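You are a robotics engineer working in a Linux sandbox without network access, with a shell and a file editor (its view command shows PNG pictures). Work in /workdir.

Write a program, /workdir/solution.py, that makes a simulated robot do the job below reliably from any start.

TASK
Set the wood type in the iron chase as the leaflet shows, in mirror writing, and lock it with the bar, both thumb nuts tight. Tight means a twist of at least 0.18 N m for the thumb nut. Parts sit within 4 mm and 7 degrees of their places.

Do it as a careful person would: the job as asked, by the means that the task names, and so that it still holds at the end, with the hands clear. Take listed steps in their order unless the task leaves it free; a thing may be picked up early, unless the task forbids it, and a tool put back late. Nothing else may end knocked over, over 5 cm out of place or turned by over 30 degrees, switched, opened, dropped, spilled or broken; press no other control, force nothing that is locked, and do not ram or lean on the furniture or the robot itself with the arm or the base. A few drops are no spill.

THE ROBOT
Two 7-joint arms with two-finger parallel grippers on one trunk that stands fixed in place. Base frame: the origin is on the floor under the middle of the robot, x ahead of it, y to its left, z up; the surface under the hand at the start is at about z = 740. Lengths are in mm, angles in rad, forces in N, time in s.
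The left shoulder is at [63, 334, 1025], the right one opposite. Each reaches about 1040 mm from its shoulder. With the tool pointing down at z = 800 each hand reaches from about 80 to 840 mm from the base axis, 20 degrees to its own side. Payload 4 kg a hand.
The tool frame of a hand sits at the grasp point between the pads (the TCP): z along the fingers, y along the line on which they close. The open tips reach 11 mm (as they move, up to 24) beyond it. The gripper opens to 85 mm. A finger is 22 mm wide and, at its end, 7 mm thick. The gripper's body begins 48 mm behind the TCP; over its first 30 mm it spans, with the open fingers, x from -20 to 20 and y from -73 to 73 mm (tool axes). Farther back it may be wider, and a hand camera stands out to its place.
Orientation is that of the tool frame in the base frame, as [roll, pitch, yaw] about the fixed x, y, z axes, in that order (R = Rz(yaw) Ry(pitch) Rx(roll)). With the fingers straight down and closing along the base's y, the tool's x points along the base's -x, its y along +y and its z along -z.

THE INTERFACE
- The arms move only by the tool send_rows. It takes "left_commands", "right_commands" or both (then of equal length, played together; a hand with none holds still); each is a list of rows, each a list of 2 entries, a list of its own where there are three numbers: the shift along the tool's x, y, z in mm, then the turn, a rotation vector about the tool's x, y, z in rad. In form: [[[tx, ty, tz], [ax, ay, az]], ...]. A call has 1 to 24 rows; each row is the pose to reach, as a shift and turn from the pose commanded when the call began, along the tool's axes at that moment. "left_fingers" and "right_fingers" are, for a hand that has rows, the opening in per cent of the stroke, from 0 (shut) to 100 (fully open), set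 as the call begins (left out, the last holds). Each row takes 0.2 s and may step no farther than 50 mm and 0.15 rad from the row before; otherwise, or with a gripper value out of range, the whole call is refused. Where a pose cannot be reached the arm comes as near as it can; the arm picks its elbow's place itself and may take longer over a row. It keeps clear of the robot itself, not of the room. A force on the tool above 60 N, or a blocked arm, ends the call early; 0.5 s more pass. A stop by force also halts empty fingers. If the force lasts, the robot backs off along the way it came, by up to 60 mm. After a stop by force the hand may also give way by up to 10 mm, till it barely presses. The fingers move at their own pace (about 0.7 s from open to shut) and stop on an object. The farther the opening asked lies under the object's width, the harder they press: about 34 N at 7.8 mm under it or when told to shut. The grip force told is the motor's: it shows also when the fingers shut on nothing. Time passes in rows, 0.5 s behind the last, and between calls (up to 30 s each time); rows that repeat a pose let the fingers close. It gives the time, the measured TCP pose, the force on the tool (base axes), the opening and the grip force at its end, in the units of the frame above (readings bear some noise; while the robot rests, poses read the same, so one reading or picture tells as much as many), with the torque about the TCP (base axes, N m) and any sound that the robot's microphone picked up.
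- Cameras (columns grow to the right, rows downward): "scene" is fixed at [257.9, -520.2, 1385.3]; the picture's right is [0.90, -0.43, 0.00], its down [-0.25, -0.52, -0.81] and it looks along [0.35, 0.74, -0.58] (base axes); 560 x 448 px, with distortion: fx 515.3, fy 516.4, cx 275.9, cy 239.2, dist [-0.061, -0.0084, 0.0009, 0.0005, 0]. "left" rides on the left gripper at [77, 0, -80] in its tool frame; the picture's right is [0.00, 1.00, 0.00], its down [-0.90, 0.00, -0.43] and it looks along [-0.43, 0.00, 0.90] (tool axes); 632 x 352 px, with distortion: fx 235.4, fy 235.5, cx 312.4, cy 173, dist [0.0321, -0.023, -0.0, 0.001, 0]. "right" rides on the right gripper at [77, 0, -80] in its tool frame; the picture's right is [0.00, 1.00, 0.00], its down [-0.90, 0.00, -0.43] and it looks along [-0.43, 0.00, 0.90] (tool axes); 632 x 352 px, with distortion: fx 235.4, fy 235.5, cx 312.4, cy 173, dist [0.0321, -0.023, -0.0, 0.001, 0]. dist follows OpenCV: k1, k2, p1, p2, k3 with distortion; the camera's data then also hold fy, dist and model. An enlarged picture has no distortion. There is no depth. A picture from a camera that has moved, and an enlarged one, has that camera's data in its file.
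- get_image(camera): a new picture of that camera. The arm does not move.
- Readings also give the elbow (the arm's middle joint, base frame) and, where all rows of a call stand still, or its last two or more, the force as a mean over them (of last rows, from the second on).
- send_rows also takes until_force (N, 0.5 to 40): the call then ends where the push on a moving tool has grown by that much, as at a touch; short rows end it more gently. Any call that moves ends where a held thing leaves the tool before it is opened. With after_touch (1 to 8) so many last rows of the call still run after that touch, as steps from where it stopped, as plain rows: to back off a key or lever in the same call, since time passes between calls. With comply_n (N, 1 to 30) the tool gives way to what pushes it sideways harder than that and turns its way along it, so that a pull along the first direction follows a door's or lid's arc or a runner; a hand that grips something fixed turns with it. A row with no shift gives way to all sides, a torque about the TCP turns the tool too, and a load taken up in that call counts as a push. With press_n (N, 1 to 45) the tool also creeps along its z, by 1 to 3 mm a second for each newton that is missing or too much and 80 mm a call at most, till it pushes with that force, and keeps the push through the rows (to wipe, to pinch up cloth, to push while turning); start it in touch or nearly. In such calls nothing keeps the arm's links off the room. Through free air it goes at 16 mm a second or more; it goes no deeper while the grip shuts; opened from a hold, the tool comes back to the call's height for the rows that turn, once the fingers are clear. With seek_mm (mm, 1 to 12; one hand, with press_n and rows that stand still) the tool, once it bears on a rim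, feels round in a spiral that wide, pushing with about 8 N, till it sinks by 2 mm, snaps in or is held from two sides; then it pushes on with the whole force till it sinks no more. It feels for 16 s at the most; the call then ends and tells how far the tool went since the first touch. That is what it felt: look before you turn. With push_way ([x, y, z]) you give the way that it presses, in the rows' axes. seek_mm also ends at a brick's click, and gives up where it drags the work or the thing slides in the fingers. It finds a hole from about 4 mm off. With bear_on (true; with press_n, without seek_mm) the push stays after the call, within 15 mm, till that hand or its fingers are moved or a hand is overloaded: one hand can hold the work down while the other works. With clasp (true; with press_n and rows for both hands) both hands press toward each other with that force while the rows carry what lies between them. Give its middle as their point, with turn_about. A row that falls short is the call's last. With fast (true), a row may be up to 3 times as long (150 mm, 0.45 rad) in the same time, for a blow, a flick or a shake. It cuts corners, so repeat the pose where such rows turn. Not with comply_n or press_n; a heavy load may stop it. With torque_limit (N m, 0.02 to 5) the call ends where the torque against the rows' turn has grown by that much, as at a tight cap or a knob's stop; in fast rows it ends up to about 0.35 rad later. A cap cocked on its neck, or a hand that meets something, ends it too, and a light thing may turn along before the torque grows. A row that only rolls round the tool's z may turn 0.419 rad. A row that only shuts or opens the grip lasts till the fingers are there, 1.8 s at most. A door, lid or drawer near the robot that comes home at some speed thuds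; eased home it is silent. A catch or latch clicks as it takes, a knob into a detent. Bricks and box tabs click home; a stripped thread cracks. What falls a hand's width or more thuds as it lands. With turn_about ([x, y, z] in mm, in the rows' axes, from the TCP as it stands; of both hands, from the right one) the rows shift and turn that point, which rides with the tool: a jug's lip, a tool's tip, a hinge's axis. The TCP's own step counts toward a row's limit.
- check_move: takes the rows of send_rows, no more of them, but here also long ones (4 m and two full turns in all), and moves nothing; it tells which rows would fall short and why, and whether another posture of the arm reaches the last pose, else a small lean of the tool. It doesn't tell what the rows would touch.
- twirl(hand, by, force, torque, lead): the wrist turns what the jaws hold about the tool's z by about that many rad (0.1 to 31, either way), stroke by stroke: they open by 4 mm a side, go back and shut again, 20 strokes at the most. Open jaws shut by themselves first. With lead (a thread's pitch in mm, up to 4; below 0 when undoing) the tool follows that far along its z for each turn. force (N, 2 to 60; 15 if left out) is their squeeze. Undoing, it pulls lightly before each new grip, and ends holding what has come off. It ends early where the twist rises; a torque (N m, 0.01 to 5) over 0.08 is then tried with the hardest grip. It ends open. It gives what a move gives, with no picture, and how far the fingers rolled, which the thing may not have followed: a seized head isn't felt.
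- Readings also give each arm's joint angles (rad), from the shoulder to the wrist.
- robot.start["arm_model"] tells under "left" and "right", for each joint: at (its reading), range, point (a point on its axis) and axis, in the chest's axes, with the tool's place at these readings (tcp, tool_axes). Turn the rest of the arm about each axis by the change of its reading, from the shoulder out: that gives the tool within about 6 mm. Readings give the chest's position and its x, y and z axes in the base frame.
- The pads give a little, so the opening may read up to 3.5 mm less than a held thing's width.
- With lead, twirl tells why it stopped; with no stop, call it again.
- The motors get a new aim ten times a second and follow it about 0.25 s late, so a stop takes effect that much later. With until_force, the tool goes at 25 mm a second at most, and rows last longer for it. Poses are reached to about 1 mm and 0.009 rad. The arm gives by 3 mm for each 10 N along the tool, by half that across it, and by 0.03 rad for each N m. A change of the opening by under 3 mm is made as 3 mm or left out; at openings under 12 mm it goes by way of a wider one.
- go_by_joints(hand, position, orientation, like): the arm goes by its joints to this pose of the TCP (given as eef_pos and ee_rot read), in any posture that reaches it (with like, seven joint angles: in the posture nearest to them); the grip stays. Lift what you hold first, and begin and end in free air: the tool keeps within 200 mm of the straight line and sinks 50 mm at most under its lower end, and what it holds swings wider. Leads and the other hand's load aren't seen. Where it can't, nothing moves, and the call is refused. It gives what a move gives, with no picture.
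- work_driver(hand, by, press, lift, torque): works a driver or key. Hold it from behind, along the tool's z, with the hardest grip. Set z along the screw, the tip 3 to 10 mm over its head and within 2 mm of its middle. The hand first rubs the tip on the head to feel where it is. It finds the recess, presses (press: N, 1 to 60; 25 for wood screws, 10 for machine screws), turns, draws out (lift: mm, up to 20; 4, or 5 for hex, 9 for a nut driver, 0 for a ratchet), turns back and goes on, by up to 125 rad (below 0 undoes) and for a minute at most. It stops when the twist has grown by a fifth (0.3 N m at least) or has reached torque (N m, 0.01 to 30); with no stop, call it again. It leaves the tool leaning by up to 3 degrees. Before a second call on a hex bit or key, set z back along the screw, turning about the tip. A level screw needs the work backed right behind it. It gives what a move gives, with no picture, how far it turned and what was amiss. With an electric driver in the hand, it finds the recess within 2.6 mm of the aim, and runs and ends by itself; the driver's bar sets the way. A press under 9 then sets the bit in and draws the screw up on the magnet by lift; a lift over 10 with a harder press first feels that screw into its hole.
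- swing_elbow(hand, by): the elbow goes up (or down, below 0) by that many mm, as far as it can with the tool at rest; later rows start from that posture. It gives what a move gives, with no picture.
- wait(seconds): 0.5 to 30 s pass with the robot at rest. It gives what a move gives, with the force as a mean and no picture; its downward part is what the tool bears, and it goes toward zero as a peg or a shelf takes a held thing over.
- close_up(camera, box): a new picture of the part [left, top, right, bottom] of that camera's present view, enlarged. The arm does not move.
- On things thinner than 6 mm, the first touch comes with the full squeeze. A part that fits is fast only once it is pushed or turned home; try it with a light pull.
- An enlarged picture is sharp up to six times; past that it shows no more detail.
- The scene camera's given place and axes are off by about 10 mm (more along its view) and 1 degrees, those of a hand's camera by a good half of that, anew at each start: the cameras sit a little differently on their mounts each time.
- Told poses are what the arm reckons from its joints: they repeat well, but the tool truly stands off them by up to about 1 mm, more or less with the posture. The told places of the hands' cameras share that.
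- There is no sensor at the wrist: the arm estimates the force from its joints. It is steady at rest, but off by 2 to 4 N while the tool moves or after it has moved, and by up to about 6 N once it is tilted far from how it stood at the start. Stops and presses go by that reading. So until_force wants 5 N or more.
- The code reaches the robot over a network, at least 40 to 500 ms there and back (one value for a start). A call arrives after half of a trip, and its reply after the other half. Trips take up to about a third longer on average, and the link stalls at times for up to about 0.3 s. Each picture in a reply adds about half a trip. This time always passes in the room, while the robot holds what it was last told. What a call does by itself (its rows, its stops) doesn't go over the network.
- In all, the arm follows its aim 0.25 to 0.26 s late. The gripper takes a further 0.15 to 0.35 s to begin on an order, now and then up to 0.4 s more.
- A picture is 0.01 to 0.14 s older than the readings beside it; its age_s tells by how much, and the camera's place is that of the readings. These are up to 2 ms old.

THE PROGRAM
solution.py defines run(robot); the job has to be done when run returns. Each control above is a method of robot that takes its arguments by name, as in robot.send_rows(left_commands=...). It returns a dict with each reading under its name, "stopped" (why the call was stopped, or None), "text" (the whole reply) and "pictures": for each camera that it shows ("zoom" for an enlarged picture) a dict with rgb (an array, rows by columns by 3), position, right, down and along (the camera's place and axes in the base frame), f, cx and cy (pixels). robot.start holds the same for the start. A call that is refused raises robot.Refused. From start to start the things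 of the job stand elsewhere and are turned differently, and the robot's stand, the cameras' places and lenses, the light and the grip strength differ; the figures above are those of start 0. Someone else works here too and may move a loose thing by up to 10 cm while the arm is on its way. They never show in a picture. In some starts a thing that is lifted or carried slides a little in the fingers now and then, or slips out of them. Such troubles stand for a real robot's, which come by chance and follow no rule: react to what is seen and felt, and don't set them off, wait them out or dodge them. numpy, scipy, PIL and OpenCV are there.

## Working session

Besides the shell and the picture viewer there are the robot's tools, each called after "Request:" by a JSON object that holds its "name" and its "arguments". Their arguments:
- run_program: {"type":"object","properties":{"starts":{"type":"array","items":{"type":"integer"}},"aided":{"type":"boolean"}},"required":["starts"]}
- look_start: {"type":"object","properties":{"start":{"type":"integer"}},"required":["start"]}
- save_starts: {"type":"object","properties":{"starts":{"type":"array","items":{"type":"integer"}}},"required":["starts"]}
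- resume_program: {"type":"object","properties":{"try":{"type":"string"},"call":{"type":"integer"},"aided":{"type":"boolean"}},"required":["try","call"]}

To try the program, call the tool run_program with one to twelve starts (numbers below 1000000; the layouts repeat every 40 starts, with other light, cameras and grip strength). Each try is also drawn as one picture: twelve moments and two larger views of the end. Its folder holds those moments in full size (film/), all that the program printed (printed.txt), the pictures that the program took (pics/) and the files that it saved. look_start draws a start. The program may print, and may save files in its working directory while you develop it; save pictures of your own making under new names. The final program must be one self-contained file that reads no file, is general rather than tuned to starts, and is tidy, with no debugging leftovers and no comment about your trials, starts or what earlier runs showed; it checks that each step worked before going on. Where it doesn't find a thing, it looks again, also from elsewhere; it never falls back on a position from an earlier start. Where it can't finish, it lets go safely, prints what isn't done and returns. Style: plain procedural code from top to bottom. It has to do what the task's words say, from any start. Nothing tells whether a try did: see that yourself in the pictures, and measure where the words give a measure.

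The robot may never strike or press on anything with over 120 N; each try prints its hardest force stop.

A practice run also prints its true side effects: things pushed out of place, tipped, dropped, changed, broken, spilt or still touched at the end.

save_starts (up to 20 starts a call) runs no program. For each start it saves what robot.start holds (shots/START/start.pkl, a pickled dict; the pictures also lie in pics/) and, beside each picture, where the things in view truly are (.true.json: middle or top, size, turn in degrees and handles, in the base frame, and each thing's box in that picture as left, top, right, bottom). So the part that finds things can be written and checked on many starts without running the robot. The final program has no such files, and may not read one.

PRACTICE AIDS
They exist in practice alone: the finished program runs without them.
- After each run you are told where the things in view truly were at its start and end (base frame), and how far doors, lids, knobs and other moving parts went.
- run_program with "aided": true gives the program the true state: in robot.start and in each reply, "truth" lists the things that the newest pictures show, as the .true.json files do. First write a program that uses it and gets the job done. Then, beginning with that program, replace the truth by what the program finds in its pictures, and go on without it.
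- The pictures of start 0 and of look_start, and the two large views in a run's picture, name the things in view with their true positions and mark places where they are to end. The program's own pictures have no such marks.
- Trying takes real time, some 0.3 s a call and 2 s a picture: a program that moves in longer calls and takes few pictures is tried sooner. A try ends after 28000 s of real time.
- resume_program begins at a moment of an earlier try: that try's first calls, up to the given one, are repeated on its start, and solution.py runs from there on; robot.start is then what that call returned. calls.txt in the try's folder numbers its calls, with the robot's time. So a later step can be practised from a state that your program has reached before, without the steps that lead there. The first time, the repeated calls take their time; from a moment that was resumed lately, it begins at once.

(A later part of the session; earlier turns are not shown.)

```bash
cd /workdir; wc -l dev/p[0-9].py; ls runs | tail -8; cat dev/build.sh; cat dev/p1.py dev/p2.py dev/p3.py
```

```text
   79 dev/p1.py
  155 dev/p2.py
  140 dev/p3.py
  142 dev/p4.py
  115 dev/p5.py
  149 dev/p6.py
  262 dev/p7.py
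  171 dev/p8.py
  508 dev/p9.py
 1721 total
032_start42
033_start42
034_start40
034_start43
034_start45
034_start46
034_start47
034_start48
cd /workdir; cat dev/p[0-9].py dev/log.py "$@" > solution.py; python3 -c "import solution"; rm -rf __pycache__
"""Set THANK / YOU in mirror writing in the iron chase and lock it with the bar and nuts.

Lengths are in mm, angles in rad, poses are 4 x 4 matrices in the base frame.
"""
from functools import lru_cache
from itertools import product
from types import SimpleNamespace as Record

import cv2
import numpy as np
from numpy.lib.stride_tricks import sliding_window_view
from scipy.ndimage import distance_transform_edt
from scipy.spatial.transform import Rotation

DEG = np.pi / 180
X, Y, Z = np.eye(3)


class Unfinished(Exception):
    """The job cannot be carried on."""


# ---------------------------------------------------------------- poses

def unit(v):
    return v / np.maximum(np.linalg.norm(v, axis=-1, keepdims=True), 1e-9)


def wrap(angle):
    return (angle + np.pi) % (2 * np.pi) - np.pi


def turn(vector):
    """The pose that turns by this rotation vector."""
    pose = np.eye(4)
    pose[:3, :3] = cv2.Rodrigues(np.asarray(vector, float))[0]
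    return pose


def shift(vector):
    pose = np.eye(4)
    pose[:3, 3] = vector
    return pose


def inverse(pose):
    return np.linalg.inv(pose)


def apply(pose, points):
    return np.asarray(points) @ pose[:3, :3].T + pose[:3, 3]


def rotation_vector(pose):
    return Rotation.from_matrix(pose[:3, :3]).as_rotvec()


def heading(vector):
    return np.arctan2(vector[1], vector[0])


def direction(angle):
    return np.array([np.cos(angle), np.sin(angle), 0.0])


def swing(start, end):
    """The rotation vector of the shortest turn from one unit vector to another."""
    axis = np.cross(start, end)
    return unit(axis) * np.arctan2(np.linalg.norm(axis), start @ end)


def flat_pose(point, yaw):
    return shift(point) @ turn(Z * yaw)


def nudge(values):
    """A small change of pose; turns are given as the way they move a point 50 mm out."""
    return shift(values[:3]) @ turn(values[3:6] / 50)


# ---------------------------------------------------------------- the arms

UPPER_ARM, FOREARM, HAND_LENGTH = 420.8, 314.4, 309.5
REACH = 722                      # shoulder to wrist, with the elbow still a little bent
WRIST_ROLL = 2.88
SHOULDER = {"left": np.array([60.0, 330, 1025]), "right": np.array([60.0, -330, 1025])}
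JOINT_SIGNS = {"left": np.array([-1, 1, 1, 1, 1, 1, 1]), "right": np.array([1, 1, -1, 1, -1, 1, -1])}
JOINT_AXES, LINKS = np.array([Z, Y, Z, Y, Z, Y, Z]), (0, 0, UPPER_ARM, 0, FOREARM, 0, HAND_LENGTH)
ELBOW_ROOM = 65.0                # from the elbow's middle to the wall
FINGERS_DOWN = turn(Y * np.pi)
STROKE = 85.0
OUT_OF_REACH = "out of reach"


def wrist_offset(hand, tool):
    return tool[:3, 3] - HAND_LENGTH * tool[:3, 2] - SHOULDER[hand]


def joint_angles(hand, tool):
    """The joint angles for a tool pose, with the elbow up."""
    arm = wrist_offset(hand, tool)
    span = np.linalg.norm(arm)
    elbow = np.arccos(np.clip((span ** 2 - UPPER_ARM ** 2 - FOREARM ** 2) / (2 * UPPER_ARM * FOREARM), -1, 0.99))
    lean = np.arccos(arm[2] / span) - np.arctan2(FOREARM * np.sin(elbow), UPPER_ARM + FOREARM * np.cos(elbow))
    rest = (turn(Z * heading(arm)) @ turn(Y * (lean + elbow))).T @ tool
    wrist = [np.arctan2(rest[1, 2], rest[0, 2]), np.arccos(rest[2, 2]), np.arctan2(-rest[2, 1], rest[2, 0])]
    return JOINT_SIGNS[hand] * np.array([heading(arm), lean, 0, elbow] + wrist)


def strain(hand, tool):
    """How near a pose is to the arm's limits: 0 is at ease, infinite out of reach."""
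    span = np.linalg.norm(wrist_offset(hand, tool))
    if not 270 < span < REACH:
        return np.inf
    sideways, bend, roll = abs(joint_angles(hand, tool)[4:])
    margins = [(REACH - span) / 25, (1.3 - sideways) / 0.15, (bend - 0.25) / 0.1, (1.95 - bend) / 0.1,
               (WRIST_ROLL - roll) / 0.4]
    return np.inf if min(margins) < 0 else sum(max(0, 1 - margin) for margin in margins)


def joint_frames(hand, joints):
    frames = [shift(SHOULDER[hand])]
    for angle, axis, length in zip(JOINT_SIGNS[hand] * joints, JOINT_AXES, LINKS):
        frames.append(frames[-1] @ turn(axis * angle) @ shift(Z * length))
    return np.array(frames)


def elbow_path(hand, joints, poses):
    """Where the elbow will be as the tool goes through poses: the arm moves its joints as little as it can."""
    frames, path = joint_frames(hand, joints), []
    for pose in poses:
        tool, axes = frames[-1] @ turn(Z * np.pi), np.einsum("nij,nj->ni", frames[:-1, :3, :3], JOINT_AXES)
        jacobian = np.c_[np.cross(axes, tool[:3, 3] - frames[:-1, :3, 3]), axes].T
        step = np.r_[pose[:3, 3] - tool[:3, 3], rotation_vector(pose @ inverse(tool))]
        joints = joints + JOINT_SIGNS[hand] * (np.linalg.pinv(jacobian) @ step)
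        frames = joint_frames(hand, joints)
        path.append(frames[3, :3, 3])


def command(cell, control, **arguments):
    cell.reading = getattr(cell.robot, control)(**arguments)
    return cell.reading


def tool_pose(cell, hand):
    pose = shift(cell.reading[hand + "_eef_pos"])
    pose[:3, :3] = Rotation.from_euler("xyz", cell.reading[hand + "_ee_rot"]).as_matrix()
    return pose


def opening(cell, hand):
    return cell.reading[hand + "_gripper_width"]


def clear_of_wall(cell, hand, poses):
    """Those first poses in which the elbow stays off the wall. An elbow that hangs toward it is raised."""
    def path():
        return elbow_path(hand, cell.reading[hand + "_joint angles"], poses)[:, 1]

    limit = cell.wall - ELBOW_ROOM
    for _ in range(3):
        if cell.reading[hand + "_joint angles"][2] < -0.15 and path().max() > limit:
            command(cell, "swing_elbow", hand=hand, by=200)
    near = path() > max(limit, cell.reading[hand + "_elbow"][1] + 10)
    return poses[:max(1, near.argmax())] if near.any() else poses


def follow(cell, hand, poses, **options):
    """Send the tool through poses. Tells why it stopped early, or None."""
    while poses:
        leg = clear_of_wall(cell, hand, poses[:24])
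        steps = [inverse(cell.aim[hand]) @ pose for pose in leg]
        rows = [[step[:3, 3].tolist(), rotation_vector(step).tolist()] for step in steps]
        reply = command(cell, "send_rows", **{hand + "_commands": rows}, **options)
        if reply["stopped"] or OUT_OF_REACH in reply["text"]:
            cell.aim[hand] = tool_pose(cell, hand)
            return reply["stopped"] or OUT_OF_REACH
        cell.aim[hand], poses = leg[-1], poses[len(leg):]
    return None


def line(start, end, step):
    """Poses along the straight way from start to end."""
    way, spin = end[:3, 3] - start[:3, 3], rotation_vector(inverse(start) @ end)
    count = int(max(np.linalg.norm(way) / step, np.linalg.norm(spin) / 0.12)) + 1
    return [shift(way * share) @ start @ turn(spin * share) for share in np.arange(1, count + 1) / count]


def move(cell, hand, pose, step=25, **options):
    """Send the tool straight to a pose. Tells why it stopped early, or None. After a touch its aim is on the line."""
    start = cell.aim[hand]
    stopped = follow(cell, hand, line(start, pose, step), **options)
    if "on the row's line" in str(stopped):
        cell.aim[hand] = min(line(start, pose, 0.1), key=lambda aim: np.linalg.norm((aim - cell.aim[hand])[:3, 3]))
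    return stopped


def move_by(cell, hand, way, step=25, **options):
    return move(cell, hand, shift(way) @ cell.aim[hand], step, **options)


def sweep(cell, hand, start, end):
    """Poses from start to end that turn the hand the way round that the wrist allows."""
    tilts = [swing(-Z, pose[:3, 2]) for pose in (start, end)]
    yaws = [heading(-(turn(-tilt) @ pose)[:3, 0]) for tilt, pose in zip(tilts, (start, end))]
    joints = JOINT_SIGNS[hand] * (joint_angles(hand, end) - cell.reading[hand + "_joint angles"])
    expected = joints[0] + joints[2] + joints[4] * 0.3 - joints[6]
    spin = expected + wrap(yaws[1] - yaws[0] - expected)
    way, lean = end[:3, 3] - start[:3, 3], tilts[1] - tilts[0]
    count = int(max(np.linalg.norm(way) / 40, (abs(spin) + np.linalg.norm(lean)) / 0.14)) + 1
    return [shift(start[:3, 3] + way * share) @ turn(tilts[0] + lean * share)
            @ turn(Z * (yaws[0] + spin * share)) @ FINGERS_DOWN for share in np.arange(1, count + 1) / count]


def fingers(hand, width):
    """The option of a move that sets the fingers to a width."""
    return {hand + "_fingers": float(np.clip(width / STROKE * 100, 0, 100))}


def set_fingers(cell, hand, width):
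    follow(cell, hand, [cell.aim[hand]], **fingers(hand, width))


def go_elbow_up(cell, hand, pose):
    """Go to a pose by the joints, with the elbow up. Tells whether the arm did."""
    try:
        reply = command(cell, "go_by_joints", hand=hand, position=pose[:3, 3].tolist(),
                        orientation=Rotation.from_matrix(pose[:3, :3]).as_euler("xyz").tolist(),
                        like=joint_angles(hand, pose).tolist())
    except cell.robot.Refused:
        return False
    cell.aim[hand] = tool_pose(cell, hand) if reply["stopped"] else pose
    return not reply["stopped"]

# ---------------------------------------------------------------- shapes of the parts
#
# The chase's frame lies in the middle of its top, as in the leaflet's view from above:
# x runs along the slots, away from the studs, and y points to the upper line.
# Every other part has its frame in the middle of its body, z up when it lies right.

TABLE = 740.0
BOARD = np.array([300.0, 440.0, 9.0])
CHASE = np.array([168.0, 168.0, 18.0])
SLOT_LENGTH, SLOT_WIDTH, SLOT_DEPTH, SLOT_Y = 136.0, 27.1, 9.3, 24.0
STUDS = np.array([[-55.5, 68.0, 11.0], [-55.5, -68.0, 11.0]])
BLOCK_LENGTH, BLOCK_HEIGHT, RELIEF = 26.0, 21.4, 1.6
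NUT_RADIUS, NUT_HEIGHT, HEAD_HEIGHT, COLLAR_RADIUS, BORE = 12.8, 16.0, 10.0, 6.5, 3.2
PLATE, HANDLE, TONGUE = np.array([162.0, 24, 5]), np.array([42.0, 12, 14.5]), np.array([25.0, 24, 8.5])

# The two lines, each from the closed end of its slot toward the bar.
LINES = {SLOT_Y: ["T", "H", "A", "N", "K"], -SLOT_Y: ["red leaf", "Y", "O", "U", "green leaf"]}
WIDTH = {"T": 20, "H": 22, "A": 24, "N": 23, "K": 21,
         "red leaf": 23.5, "Y": 22, "O": 20.5, "U": 20.5, "green leaf": 23.5}


def mirrored(half):
    return half + [(-x, y) for x, y in half[::-1] if x]


def half_turned(half):
    return half + [(-x, -y) for x, y in half]


def rectangle(size, x=0.0, y=0.0):
    return [(x + i * size[0] / 2, y + j * size[1] / 2) for i, j in ((1, -1), (1, 1), (-1, 1), (-1, -1))]


def circle(radius, x=0.0, count=12):
    return [(x + radius * np.cos(a), radius * np.sin(a)) for a in np.arange(count) * 2 * np.pi / count]


# Outlines of the raised faces, anticlockwise; holes run the other way.
LEAF = [mirrored([(0.4, -10.8), (0.5, -6.7), (6.8, -7.1), (6.1, -4.7), (10.0, -0.9), (8.9, 0.1), (9.6, 3.6),
                  (6.8, 2.8), (5.9, 4.0), (3.4, 2.0), (4.0, 7.2), (2.2, 6.8), (0, 10.7)])]
GLYPHS = {
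    "T": [mirrored([(1.6, -10.4), (1.6, 7.2), (7.9, 7.2), (7.9, 10.4)])],
    "H": [mirrored([(5.7, -1.6), (5.7, -10.4), (8.9, -10.4), (8.9, 10.4), (5.7, 10.4), (5.7, 1.6)])],
    "A": [mirrored([(5.0, -5.5), (7.2, -10.4), (9.9, -10.4), (9.9, -8.4), (1.9, 10.4)]),
          [(0, 6.4), (3.7, -2.3), (-3.7, -2.3)]],
    "N": [half_turned([(-6.2, -10.4), (6.2, 5.2), (6.2, -10.4), (9.4, -10.4), (9.4, 10.4)])],
    "K": [[(5.2, -10.4), (8.4, -10.4), (8.4, 10.4), (5.2, 10.4), (5.2, 1.2), (-4.3, 10.4), (-8.4, 10.4),
           (-0.4, 1.9), (-8.4, -10.4), (-4.8, -10.4), (2.3, -0.8), (5.2, -3.5)]],
    "Y": [mirrored([(1.6, -10.4), (1.6, -1.2), (8.9, 9.1), (8.9, 10.4), (5.8, 10.4), (0, 2.3)])],
    "O": [mirrored([(0, -10.5), (3.6, -9.9), (5.9, -8.5), (7.6, -6), (8.2, -3.3), (8.2, 3.3), (7.6, 6),
                    (5.9, 8.5), (3.6, 9.9), (0, 10.5)]),
          mirrored([(0, 7.2), (2.4, 6.8), (4.4, 4.9), (5, 2.8), (5, -2.8), (4.4, -4.9), (2.4, -6.8), (0, -7.2)])],
    "U": [mirrored([(0, -10.5), (3.7, -9.9), (6.1, -8.3), (7.7, -5.9), (8.2, -3), (8.2, 10.4), (5, 10.4),
                    (5, -2.6), (4.3, -4.9), (2.4, -6.6), (0, -7.1)])],
    "red leaf": LEAF, "green leaf": LEAF}

# When an edge shows: by whether its face and its wall look toward the camera (no/no, no/yes, yes/no, yes/yes).
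CORNER, RIM, FOOT, SKYLINE, FLAT = range(5)
SHOWS = np.array([[0, 1, 1, 1], [0, 0, 1, 0], [0, 0, 0, 1], [0, 1, 1, 0], [0, 0, 1, 1]], bool)


def ring(polygon, z, face, rule, spacing, sign=0):
    """Edge samples round a level polygon. A row is: point, tangent, face normal, wall normal, rule, sign.

    The sign is 1 where the picture gets brighter along the wall's normal, -1 where darker, 0 if unknown.
    """
    corners = np.c_[np.array(polygon, float), np.full(len(polygon), z)]
    rows = []
    for a, b in zip(corners, np.roll(corners, -1, axis=0)):
        count, tangent = int(np.linalg.norm(b - a) / spacing + 0.5), unit(b - a)
        rows += [np.r_[a + (b - a) * (i + 0.5) / count, tangent, face, np.cross(tangent, Z), rule, sign]
                 for i in range(count)]
    return np.reshape(rows, (-1, 14))


def relief(polygon, low, high, spacing, sign):
    """The outline of a dark raised shape: its rim where the wall is hidden, else the wall's foot."""
    return np.vstack([ring(polygon, high, Z, RIM, spacing, sign), ring(polygon, low, Z, FOOT, spacing, sign)])


def prism(polygon, low, high, spacing, upright=CORNER):
    corners = np.c_[np.array(polygon, float), np.zeros(len(polygon))]
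    walls = np.cross(unit(np.roll(corners, -1, axis=0) - corners), Z)
    count = int((high - low) / spacing + 0.5)
    posts = [np.r_[corner + Z * (low + (high - low) * (i + 0.5) / count), Z, walls[k - 1], walls[k], upright, 0]
             for k, corner in enumerate(corners) for i in range(count)]
    return np.vstack([ring(polygon, high, Z, CORNER, spacing), ring(polygon, low, -Z, CORNER, spacing)] + posts)


def block_edges(name):
    top = BLOCK_HEIGHT / 2
    body = prism(rectangle((WIDTH.get(name, 22), BLOCK_LENGTH)), -top, top, 3)
    return np.vstack([body] + [relief(outline, top, top + RELIEF, 2.5, 1) for outline in GLYPHS.get(name, [])])


def nut_edges():
    top, bore = NUT_HEIGHT / 2, circle(BORE)[::-1]
    collar = prism(circle(COLLAR_RADIUS, count=16), -top, top - HEAD_HEIGHT, 2.5, SKYLINE)
    return np.vstack([prism(circle(NUT_RADIUS, count=24), top - HEAD_HEIGHT, top, 3, SKYLINE),
                      collar[collar[:, 2] < top - HEAD_HEIGHT - 0.1],
                      ring(bore, top, Z, FLAT, 1.7), ring(bore, -top, -Z, FLAT, 1.7)])


def bar_edges():
    top = PLATE[2] / 2
    plate = prism(rectangle(PLATE), -top, top, 4)
    plate = plate[(abs(plate[:, 0]) < PLATE[0] / 2 - 3) | (abs(plate[:, 1]) < PLATE[1] / 2 - 3)]
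    holes = [ring(circle(BORE, x)[::-1], top * side, Z * side, FLAT, 1.7) for x in STUDS[:, 1] for side in (1, -1)]
    lumps = np.vstack([prism(rectangle(HANDLE), top, top + HANDLE[2], 3)]
                      + [prism(rectangle(TONGUE, x), -top - TONGUE[2], -top, 3) for x in LINES])
    return np.vstack([plate, lumps[abs(lumps[:, 2]) > top + 0.1]] + holes)


def chase_edges(lines):
    body = relief(rectangle(CHASE), -CHASE[2], 0, 7, 1)
    body = body[abs(body[:, :2]).min(axis=1) < CHASE[0] / 2 - 8]
    slots = [relief(rectangle((SLOT_LENGTH, SLOT_WIDTH), 0, y)[::-1], -SLOT_DEPTH, 0, 5, 1) for y in lines]
    return np.vstack([body] + slots)


EDGES = {name: block_edges(name) for name in list(GLYPHS) + ["block"]}
EDGES.update(nut=nut_edges(), bar=bar_edges(), chase=chase_edges(LINES), outside=chase_edges([]))


def lattice(low, high, spacing):
    """Points on the faces of a box."""
    counts = np.ceil((np.array(high) - low) / spacing).astype(int) + 1
    points = np.array(list(product(*map(np.linspace, low, high, counts))))
    return points[((points == low) | (points == high)).any(axis=1)]


# The room that the parts take, as boxes: (pose of the middle, size).
SOLIDS = {name: [(shift(Z * RELIEF / 2), (width, BLOCK_LENGTH, BLOCK_HEIGHT + RELIEF))] for name, width in WIDTH.items()}
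SOLIDS["block"] = [(np.eye(4), (22, BLOCK_LENGTH, 22))]
SOLIDS["nut"] = [(flat_pose(Z * (NUT_HEIGHT - HEAD_HEIGHT) / 2, yaw), (24.2, 10, HEAD_HEIGHT))
                 for yaw in np.arange(0, 180, 45) * DEG] + [(np.eye(4), (10.5, 10.5, NUT_HEIGHT))]
SOLIDS["bar"] = ([(np.eye(4), PLATE), (shift(Z * (PLATE[2] + HANDLE[2]) / 2), HANDLE)]
                 + [(shift([x, 0, -(PLATE[2] + TONGUE[2]) / 2]), TONGUE) for x in LINES])
SOLIDS["chase"] = [(shift(-Z * CHASE[2] / 2), CHASE)] + [(shift(stud * [1, 1, 0.5]), (6, 6, stud[2])) for stud in STUDS]
```

```bash
cd /workdir; cat dev/p4.py dev/p5.py dev/p6.py
```

```text
# ---------------------------------------------------------------- pictures

def camera_pose(picture):
    pose = shift(picture["position"])
    pose[:3, :3] = Rotation.from_matrix(np.c_[picture["right"], picture["down"], picture["along"]]).as_matrix()
    return pose


def project(view, points):
    """Pixels of points given in the camera's frame."""
    return points[..., :2] / np.maximum(points[..., 2:], 1) * view.focus + view.centre


def sample(image, pixels):
    return cv2.remap(image, pixels.astype(np.float32), None, cv2.INTER_LINEAR, borderValue=[np.nan] * 3)


def take_view(cell, hand, point, zoom):
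    """An enlarged picture from a hand's camera, round a point."""
    wide = cell.lens[hand]
    size = np.array(wide["rgb"].shape[1::-1])
    ray = apply(inverse(tool_pose(cell, hand) @ cell.mount[hand]), point)
    half = size / zoom / 2
    middle = np.clip(ray[:2] / ray[2] * wide["f"] + [wide["cx"], wide["cy"]], half, size - half)
    picture = cell.robot.close_up(camera=hand, box=np.r_[middle - half, middle + half].tolist())["pictures"]["zoom"]
    tool = camera_pose(picture) @ inverse(cell.told_mount[hand])
    view = Record(image=cv2.GaussianBlur(picture["rgb"].astype(np.float32), (0, 0), 0.7), focus=picture["f"],
                  centre=np.array([picture["cx"], picture["cy"]]), tool=tool, camera=tool @ cell.mount[hand])
    return without(view, finger_shapes(tool, opening(cell, hand)))


def without(view, shapes):
    """The view with convex things blanked out, each given by its corners."""
    image = view.image.copy()
    for points in shapes:
        points = apply(inverse(view.camera), points)
        if points[:, 2].min() > 10:
            cv2.fillConvexPoly(image, cv2.convexHull(project(view, points).astype(np.int32)), [np.nan] * 3)
    return Record(**{**vars(view), "image": image})


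def finger_shapes(tool, width):
    points = gripper_points(round(width))
    return [apply(tool, points[(points[:, 2] > -35) & (side * points[:, 1] > 0)]) for side in (1, -1)]


def flatten(view, plane, half, scale):
    """The view drawn on the x-y plane of a pose: columns follow its x, rows its y."""
    axes = [np.arange(-reach, reach + scale / 2, scale) for reach in half]
    grid = np.dstack(np.meshgrid(*axes) + (np.zeros((len(axes[1]), len(axes[0]))),))
    image, shrink = view.image, scale * view.focus / abs(view.camera[2, 3] - plane[2, 3])
    if shrink > 1.5:
        image = cv2.GaussianBlur(image, (0, 0), 0.4 * shrink)
    return sample(image, project(view, apply(inverse(view.camera) @ plane, grid)))


def blueness(image):
    return (image[..., 2] - image[..., 0]) / (image[..., 2] + image[..., 0] + 10)


# ---------------------------------------------------------------- fitting shapes to edges

def visible_edges(name, view, pose):
    """A part's edge samples that the camera sees, with their pixels and normals; the pose is in its frame."""
    edges = EDGES[name]
    toward = unit(inverse(pose)[:3, 3] - edges[:, :3])
    face, wall = (toward * edges[:, 6:9]).sum(axis=1), (toward * edges[:, 9:12]).sum(axis=1)
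    end_on = abs((toward * edges[:, 3:6]).sum(axis=1)) > 0.97
    shown = SHOWS[edges[:, 12].astype(int), 2 * (face > 0) + (wall > 0)] & ~end_on
    edges, toward = edges[shown], toward[shown]
    if name in ("nut", "bar"):
        sight = edges[:, None, :3] + toward[:, None] * np.arange(2, 18, 3)[:, None]
        edges = edges[gaps(sight, SOLIDS[name]) > -0.4]
    pixels = project(view, apply(pose, edges[:, :3]))
    tangent = unit(project(view, apply(pose, edges[:, :3] + edges[:, 3:6])) - pixels)
    return edges, pixels, np.c_[-tangent[:, 1], tangent[:, 0]]


def find_edges(name, view, pose, reach):
    """Where the picture shows each sample's edge, within reach mm of where the pose puts it."""
    edges, pixels, normals = visible_edges(name, view, pose)
    if not len(edges):
        return None
    mm = apply(pose, edges[:, :3])[:, 2] / view.focus
    steps = np.linspace(-1, 1, 2 * int(np.clip(reach / mm.mean(), 3, 60)) + 1)
    stride = steps[1] - steps[0]
    offsets = np.r_[-1 - 2 * stride, -1 - stride, steps, 1 + stride, 1 + 2 * stride] * (reach / mm)[:, None]
    profile = np.log(sample(view.image, pixels[:, None] + normals[:, None] * offsets[..., None]) + 25)
    change = profile[:, 2:] - profile[:, :-2]
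    inside = np.isfinite(change).all(axis=(1, 2))
    change = np.nan_to_num(change)
    strength = np.linalg.norm(change, axis=2) * (change.sum(axis=2) * edges[:, 13:] >= 0)
    peak = (strength[:, 1:-1] >= strength[:, :-2]) & (strength[:, 1:-1] > strength[:, 2:])
    merit = np.minimum(strength[:, 1:-1], 0.35 + 0.1 * strength[:, 1:-1]) * peak * (1 - 0.6 * steps ** 2)
    best, each = merit.argmax(axis=1) + 1, np.arange(len(edges))
    before, at, after = strength[each, best - 1], strength[each, best], strength[each, best + 1]
    fine = np.clip(0.5 * (before - after) / np.minimum(before - 2 * at + after, -1e-6), -0.5, 0.5)
    offset = (steps[best - 1] + fine * stride) * reach
    weight = np.clip((at - 0.03) / 0.15, 0, 1) * (merit.max(axis=1) > 0)
    return Record(points=edges[inside, :3], normals=normals[inside], mm=mm[inside], offset=offset[inside],
                  pixels=(pixels + normals * (offset / mm)[:, None])[inside], weight=weight[inside])


def fit_edges(name, views, place, spread, reaches):
    """Find the values for which place(values, view), a pose in the camera's frame, fits the views.

    spread tells how far each value may be from nought. Gives the values and the share of edges that match.
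    """
    spread = np.array(spread, float)
    values, free = np.zeros(len(spread)), np.flatnonzero(spread)
    for reach in reaches:
        found = [(view, find_edges(name, view, place(values, view), reach)) for view in views]
        found = [(view, seen) for view, seen in found if seen is not None and len(seen.points)]
        if not found:
            return values, 0.0

        def misses(trial):
            return np.concatenate([((project(view, apply(place(trial, view), seen.points)) - seen.pixels)
                                    * seen.normals).sum(axis=1) * seen.mm for view, seen in found])

        weight, miss = np.concatenate([seen.weight for _, seen in found]), misses(values)
        slopes = np.array([(misses(values + 0.01 * np.eye(len(values))[i]) - miss) / 0.01 for i in free]).T
        step, prior = np.zeros(len(free)), spread[free] ** -2
        for scale in np.array([0.6, 0.35, 0.2, 0.2]) * reach:
            trust = weight / (1 + ((miss + slopes @ step) / scale) ** 2) ** 2 / (2 * scale) ** 2
            step = -np.linalg.solve(slopes.T * trust @ slopes + np.diag(prior),
                                    slopes.T * trust @ miss + prior * values[free])
        values[free] += step
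    return values, float(np.mean(weight * np.exp(-((miss + slopes @ step) / 0.45) ** 2)))


def fit_pose(name, views, pose, spread, reaches, axes=np.eye(4)):
    """Refine the pose of a part. The spread is for shifts and turns along the axes of a given pose."""
    pivot = shift(pose[:3, 3] - axes[:3, 3]) @ axes
    own = inverse(pivot) @ pose

    def moved(values):
        return pivot @ nudge(values) @ own

    values, match = fit_edges(name, views, lambda v, view: inverse(view.camera) @ moved(v), spread, reaches)
    return moved(values), match


# ---------------------------------------------------------------- room to move

TRAVEL_HEIGHT = 850.0
LEAFLET_LEAN, LEAFLET_SIZE = 32 * DEG, np.array([200.0, 420, 315])
NEIGHBOUR_HEIGHT = 26.0          # of the things right of the board, above its top
WALL_GAP = 425.0                 # from the board's middle to the wall on its left


@lru_cache(maxsize=64)
def gripper_points(width, play=0):
    """Points on the outside of the gripper and wrist, in the tool's frame; each finger may open by play."""
    tip, inner = finger_tip(width), width / 2 + play
    crank = 0.8 * (1 - 2 * inner / STROKE)
    knuckle = np.array([37 + 31.5 * np.cos(crank) + 4 * np.sin(crank), -86 + 33 * np.sin(crank)])
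    link = np.linspace([inner + 32, tip - 51], knuckle, 4)
    finger = [([-11, width / 2, tip - 22], [11, inner + 7, tip], 5.5),
              ([-7, inner + 7, tip - 37], [7, inner + 13, tip - 6], 8),
              ([-14, inner, tip - 51], [14, inner + 30, tip - 37], 15)]
    body = [([-20, -42, -85], [20, 42, -48], 28), ([-53, -17, -122], [-30, 17, -85], 25),
            ([66, -13, -116], [100, 13, -83], 34), ([35, -45, -165], [80, 45, -135], 45),
            ([-42, -42, -250], [42, 42, -100], 50), ([-48, -48, -355], [48, 48, -265], 96)]
    points = np.vstack([lattice(*piece) for piece in finger] + [np.c_[np.full(4, x), link] for x in (-16, 16)])
    return np.vstack([points, points * [1, -1, 1]] + [lattice(*piece) for piece in body])


def finger_tip(width):
    """How far the tips reach beyond the TCP; they swing on an arc."""
    return np.sqrt(57.15 ** 2 - (width / 2 - 6.2) ** 2) - 33.5


def gaps(points, boxes):
    """The least distance from each set of points to any of the boxes, up to 100; below nought inside."""
    columns = np.ascontiguousarray(points.reshape(-1, 3).T, np.float32)
    least = np.full(columns.shape[1], 100, np.float32)
    for pose, size in boxes:
        into = np.float32(inverse(pose))
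        outside = abs(into[:3, :3] @ columns + into[:3, 3:]) - np.float32(size)[:, None] / 2
        least = np.minimum(least, outside.max(axis=0))
    return least.reshape(points.shape[:-1]).min(axis=-1)


def corners(solids):
    return np.vstack([apply(pose, np.array(list(product((-0.5, 0.5), repeat=3))) * size) for pose, size in solids])


def solids(name, pose):
    return [(pose @ middle, size) for middle, size in SOLIDS[name]]


def shapes(parts):
    return [corners(solids(part.name, part.pose)) for part in parts]


def obstacles(cell, but=None):
    return cell.fixtures + [solid for part in cell.parts if part is not but for solid in solids(part.name, part.pose)]


def raised(hand, pose, height):
    """A pose lifted to a height. It leans less there if the wrist needs that."""
    lifted = shift(Z * max(0, height - pose[2, 3])) @ pose
    eased = shift(lifted[:3, 3]) @ turn(-0.2 * swing(-Z, pose[:3, 2])) @ shift(-pose[:3, 3]) @ pose
    return eased if strain(hand, eased) < strain(hand, lifted) == np.inf else lifted


def travel(cell, hand, pose, load=np.zeros((0, 3)), **options):
    """Bring the tool and the points of its load to a pose, above all else. Tells why it stopped early, or None."""
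    start, points = cell.aim[hand], np.vstack([gripper_points(STROKE / 2, STROKE / 4), load])
    for height in TRAVEL_HEIGHT + np.array([0, 30, 60, 100]):
        first, last = raised(hand, start, height), raised(hand, pose, height)
        way = sweep(cell, hand, first, last)
        if gaps(np.array([apply(tool, points) for tool in way]), obstacles(cell)).min() > 12:
            break
    stopped = follow(cell, hand, ([] if np.allclose(start, first) else line(start, first, 25)) + way, **options)
    if stopped == OUT_OF_REACH or not stopped and abs(cell.reading[hand + "_joint angles"][2]) > 0.35:
        stopped = None if go_elbow_up(cell, hand, last) else stopped or cell.reading["stopped"]
    return stopped or (None if np.allclose(last, pose) else move(cell, hand, pose, 15))


def park(cell, hand):
    """Put a hand out of the way, high up on its own side."""
    side = np.sign(SHOULDER[hand][1])
    travel(cell, hand, flat_pose([330, 360 * side, 1060], np.pi) @ FINGERS_DOWN)


def use_hand(cell, hand):
    if cell.hand != hand:
        park(cell, cell.hand)
        cell.hand = hand


def sighting(cell, hand, point, offset):
    """A free tool pose from which the camera shows a point from about this offset, or None."""
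    outward, options = unit((point - SHOULDER[hand]) * [1, 1, 0]), []
    for back, lean, roll in product((0, 30, 60, 100, 150), np.arange(0, 37, 12) * DEG, np.arange(-150, 151, 20) * DEG):
        tool = turn(np.cross(outward, Z) * lean) @ turn(Z * (heading(-outward) + roll)) @ FINGERS_DOWN
        tool = shift(point + offset - outward * back - (tool @ cell.mount[hand])[:3, 3]) @ tool
        ray = apply(inverse(tool @ cell.mount[hand]), point)
        across, down = ray[:2] / ray[2]
        if abs(across) < 0.9 and -0.5 < down < 0.02 and strain(hand, tool) < np.inf:
            twist = abs(joint_angles(hand, tool)[6] - cell.reading[hand + "_joint angles"][6])
            options.append((back / 30 + lean + 0.5 * abs(across) + abs(down + 0.3) + 0.15 * twist, tool))
    points, boxes = gripper_points(STROKE), obstacles(cell)
    options.sort(key=lambda option: option[0])
    return next((tool for _, tool in options if gaps(apply(tool, points), boxes) > 25), None)


def look(cell, hand, point, offset, zoom):
    """Go and take a view of a point. Gives a list, empty where the arm cannot get there."""
    tool = sighting(cell, hand, point, offset)
    if tool is None:
        return []
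    use_hand(cell, hand)
    return [] if travel(cell, hand, tool, **fingers(hand, STROKE)) else [take_view(cell, hand, point, zoom)]


# ---------------------------------------------------------------- the bench, the chase and the cameras

MAP_MIDDLE, MAP_HALF, MAP_SCALE = np.array([600.0, 120, 0]), (360, 440), 2
MAP_CORNER = MAP_MIDDLE[:2] - MAP_HALF
NEAREST = 300.0                  # no hand works nearer to the trunk
LOOKOUTS = [np.array([x, y, TABLE]) for x, row in ((390, (350, 120, -110)), (590, (-110, 120, 350)),
                                                   (770, (350, 120, -110))) for y in row]
LOOKOUT_SHIFTS = [[0, 0, 0], [-40, 50, 20], [30, -50, 40]]


def overview(cell, offset):
    return [view for point in LOOKOUTS for view in look(cell, "left", point + offset, Z * 410, 1.6)]


def blend(layers):
    """The mean of those layers that have a value."""
    seen = np.isfinite(layers).sum(axis=0)
    return np.where(seen, np.nansum(layers, axis=0) / np.maximum(seen, 1), np.nan).astype(np.float32)


def map_layers(views, height):
    return [flatten(view, shift(MAP_MIDDLE + Z * height), MAP_HALF, MAP_SCALE) for view in views]


def map_point(pixel, height):
    return np.r_[MAP_CORNER + np.array(pixel) * MAP_SCALE, height]


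def spot_board(views):
    """The pose of the middle of the blue board's top, or None."""
    image = np.nan_to_num(blend(map_layers(views, TABLE + BOARD[2])))
    blue = (blueness(image) > 0.1) & (image[..., 2] > 1.15 * image[..., 1])
    _, labels, stats, _ = cv2.connectedComponentsWithStats(
        cv2.morphologyEx(blue.astype(np.uint8), cv2.MORPH_OPEN, np.ones((5, 5))))
    areas = stats[1:, cv2.CC_STAT_AREA] * MAP_SCALE ** 2
    if areas.max(initial=0) < 0.5 * BOARD[0] * BOARD[1]:
        return None
    middle, _, angle = cv2.minAreaRect(cv2.findNonZero(np.uint8(labels == areas.argmax() + 1)))
    return flat_pose(map_point(middle, TABLE + BOARD[2]), ((angle + 45) % 90 - 45) * DEG)


def spot_leaflet(views, board):
    """The pose of the left end of the leaflet's foot: where behind the board the wood turns white."""
    tint = blueness(blend(map_layers(views, TABLE)))
    along = np.arange(-400.0, 400, 4)
    span = np.ones(int(LEAFLET_SIZE[1] / 4))
    best = (-np.inf, None)
    for gap, yaw in product(np.arange(14, 110, 1.5), np.arange(-8, 8.1, 1) * DEG):
        foot = board @ flat_pose([BOARD[0] / 2 + gap, 0, -BOARD[2]], yaw)
        points = apply(foot, [Y * along[:, None] + X * side for side in (-3, 3)])
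        before, behind = sample(tint, (points[..., :2] - MAP_CORNER) / MAP_SCALE)
        steps = np.convolve(np.nan_to_num(behind - before), span)[:len(along)]
        if steps.max() > best[0]:
            best = (steps.max(), foot @ shift(Y * along[steps.argmax()]))
    return best[1]


def spot_chase(views, barred):
    """The chase's rough pose, or None: a dark square with two lighter slots, and perhaps the bar across them."""
    height = TABLE + BOARD[2] + CHASE[2]
    image = blend(map_layers(views, height)).max(axis=2)
    image = np.log(np.nan_to_num(image, nan=np.nanmedian(image)) + 25)
    grid = np.dstack(np.meshgrid(*[np.arange(-52, 53) * MAP_SCALE] * 2))
    best = (0.45, None)
    for yaw in np.arange(0, 360 if barred else 180, 3) * DEG:
        x, y = (grid @ turn(Z * yaw)[:2, :2]).transpose(2, 0, 1)
        slots = (abs(x) < SLOT_LENGTH / 2) & (abs(abs(y) - SLOT_Y) < SLOT_WIDTH / 2)
        light = (np.maximum(abs(x), abs(y)) > CHASE[0] / 2) | barred & (abs(x - STUDS[0, 0]) < PLATE[1] / 2)
        pattern = cv2.GaussianBlur(np.float32(np.maximum(0.7 * slots, light)), (0, 0), 1.5)
        _, score, _, corner = cv2.minMaxLoc(cv2.matchTemplate(image, pattern, cv2.TM_CCOEFF_NORMED))
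        if score > best[0]:
            best = (score, flat_pose(map_point(np.array(corner) + 52, height), yaw))
    LOG("spot_chase", best[0], best[1] is not None and best[1][:3, 3])
    return best[1]


def with_lettering_below(views, chase):
    """Of the chase's two ways round, the one that has its name below the lower line."""
    def lettering(pose):
        patches = [flatten(view, pose @ shift([20, -66, 0]), (38, 5), 1).min(axis=2) for view in views]
        return np.median([np.std(np.log(patch + 25)) for patch in patches if np.isfinite(patch).all()] or [0])

    return max((chase, chase @ turn(Z * np.pi)), key=lettering)


def is_set(cell, name):
    return any(part.name == name and part.in_place for part in cell.parts)


def furnish(cell, board, leaflet, chase):
    """List what stands fast, as boxes to keep clear of. Parts that are set go with the chase."""
    depth, _, slant = LEAFLET_SIZE
    for part in cell.parts:
        if part.in_place:
            part.pose = chase @ inverse(cell.chase) @ part.pose
    cell.board, cell.leaflet, cell.chase, cell.wall = board, leaflet, chase, board[1, 3] + WALL_GAP
    cell.fixtures = [(shift([600, 0, TABLE - 100]), (2000, 2000, 200)),
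                     (board @ shift(-Z * BOARD[2] / 2), BOARD),
                     (board @ shift([0, -BOARD[1] / 2 - 305, 0]), (BOARD[0], 600, 2 * NEIGHBOUR_HEIGHT)),
                     (board @ shift(Y * (WALL_GAP + 100)), (2000, 200, 2000)),
                     (leaflet @ turn(Y * LEAFLET_LEAN) @ shift([depth / 2, -500, slant / 2]), (depth, 1010, slant))]
    cell.fixtures += solids("chase", chase)


def fit_mount(cell, hand, views, chase, reaches):
    """Fit the camera's place on the hand and the chase's pose to views from several sides."""
    def mount(values):
        return cell.mount[hand] @ nudge(values[:6])

    def place(values, view):
        return inverse(view.tool @ mount(values)) @ chase @ nudge(values[6:])

    edges = "outside" if any(part.in_place for part in cell.parts) else "chase"
    values, match = fit_edges(edges, views, place, [8, 8, 8, 0.6, 0.6, 0.6, 20, 20, 0, 0, 0, 3], reaches)
    cell.mount[hand] = mount(values)
    for view in views:
        view.camera = view.tool @ cell.mount[hand]
    return chase @ nudge(values[6:]), match


def calibrate(cell, hand):
    """Look at the chase from all round and learn where the hand's camera sits. Gives the chase's pose, or None."""
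    chase, views, match = cell.chase, [], 0
    outward = heading(chase[:3, 3] - SHOULDER[hand])
    for offset in [Z * 260] + [direction(outward + angle * DEG) * 110 + Z * 220 for angle in (-65, -135, 180, 135, 65)]:
        views += look(cell, hand, chase[:3, 3], offset, 1.4)
        chase, match = fit_mount(cell, hand, views, chase, [16, 10, 6, 3, 1.5, 1])
    LOG("calibrated", hand, chase[:3, 3], heading(chase[:3, 0]) / DEG, len(views), match=match)
    return with_lettering_below(views, chase) if match > 0.4 and len(views) > 3 else None


def learn_bench(cell):
    """Find the board, the leaflet and the chase, and calibrate the left camera. Gives the overview."""
    for offset in LOOKOUT_SHIFTS:
        views = overview(cell, offset)
        board, chase = (spot_board(views), spot_chase(views, is_set(cell, "bar"))) if views else (None, None)
        if board is None or chase is None:
            continue
        furnish(cell, board, spot_leaflet(views, board) @ shift(-X * 15), chase)
        chase = calibrate(cell, "left")
        for view in views:
            view.camera = view.tool @ cell.mount["left"]
        board = spot_board(views)
        if board is not None and chase is not None:
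            furnish(cell, board, spot_leaflet(views, board), chase)
            return [without(view, finger_shapes(view.tool, STROKE)) for view in views]
    raise Unfinished("the chase on its board was not found")
```

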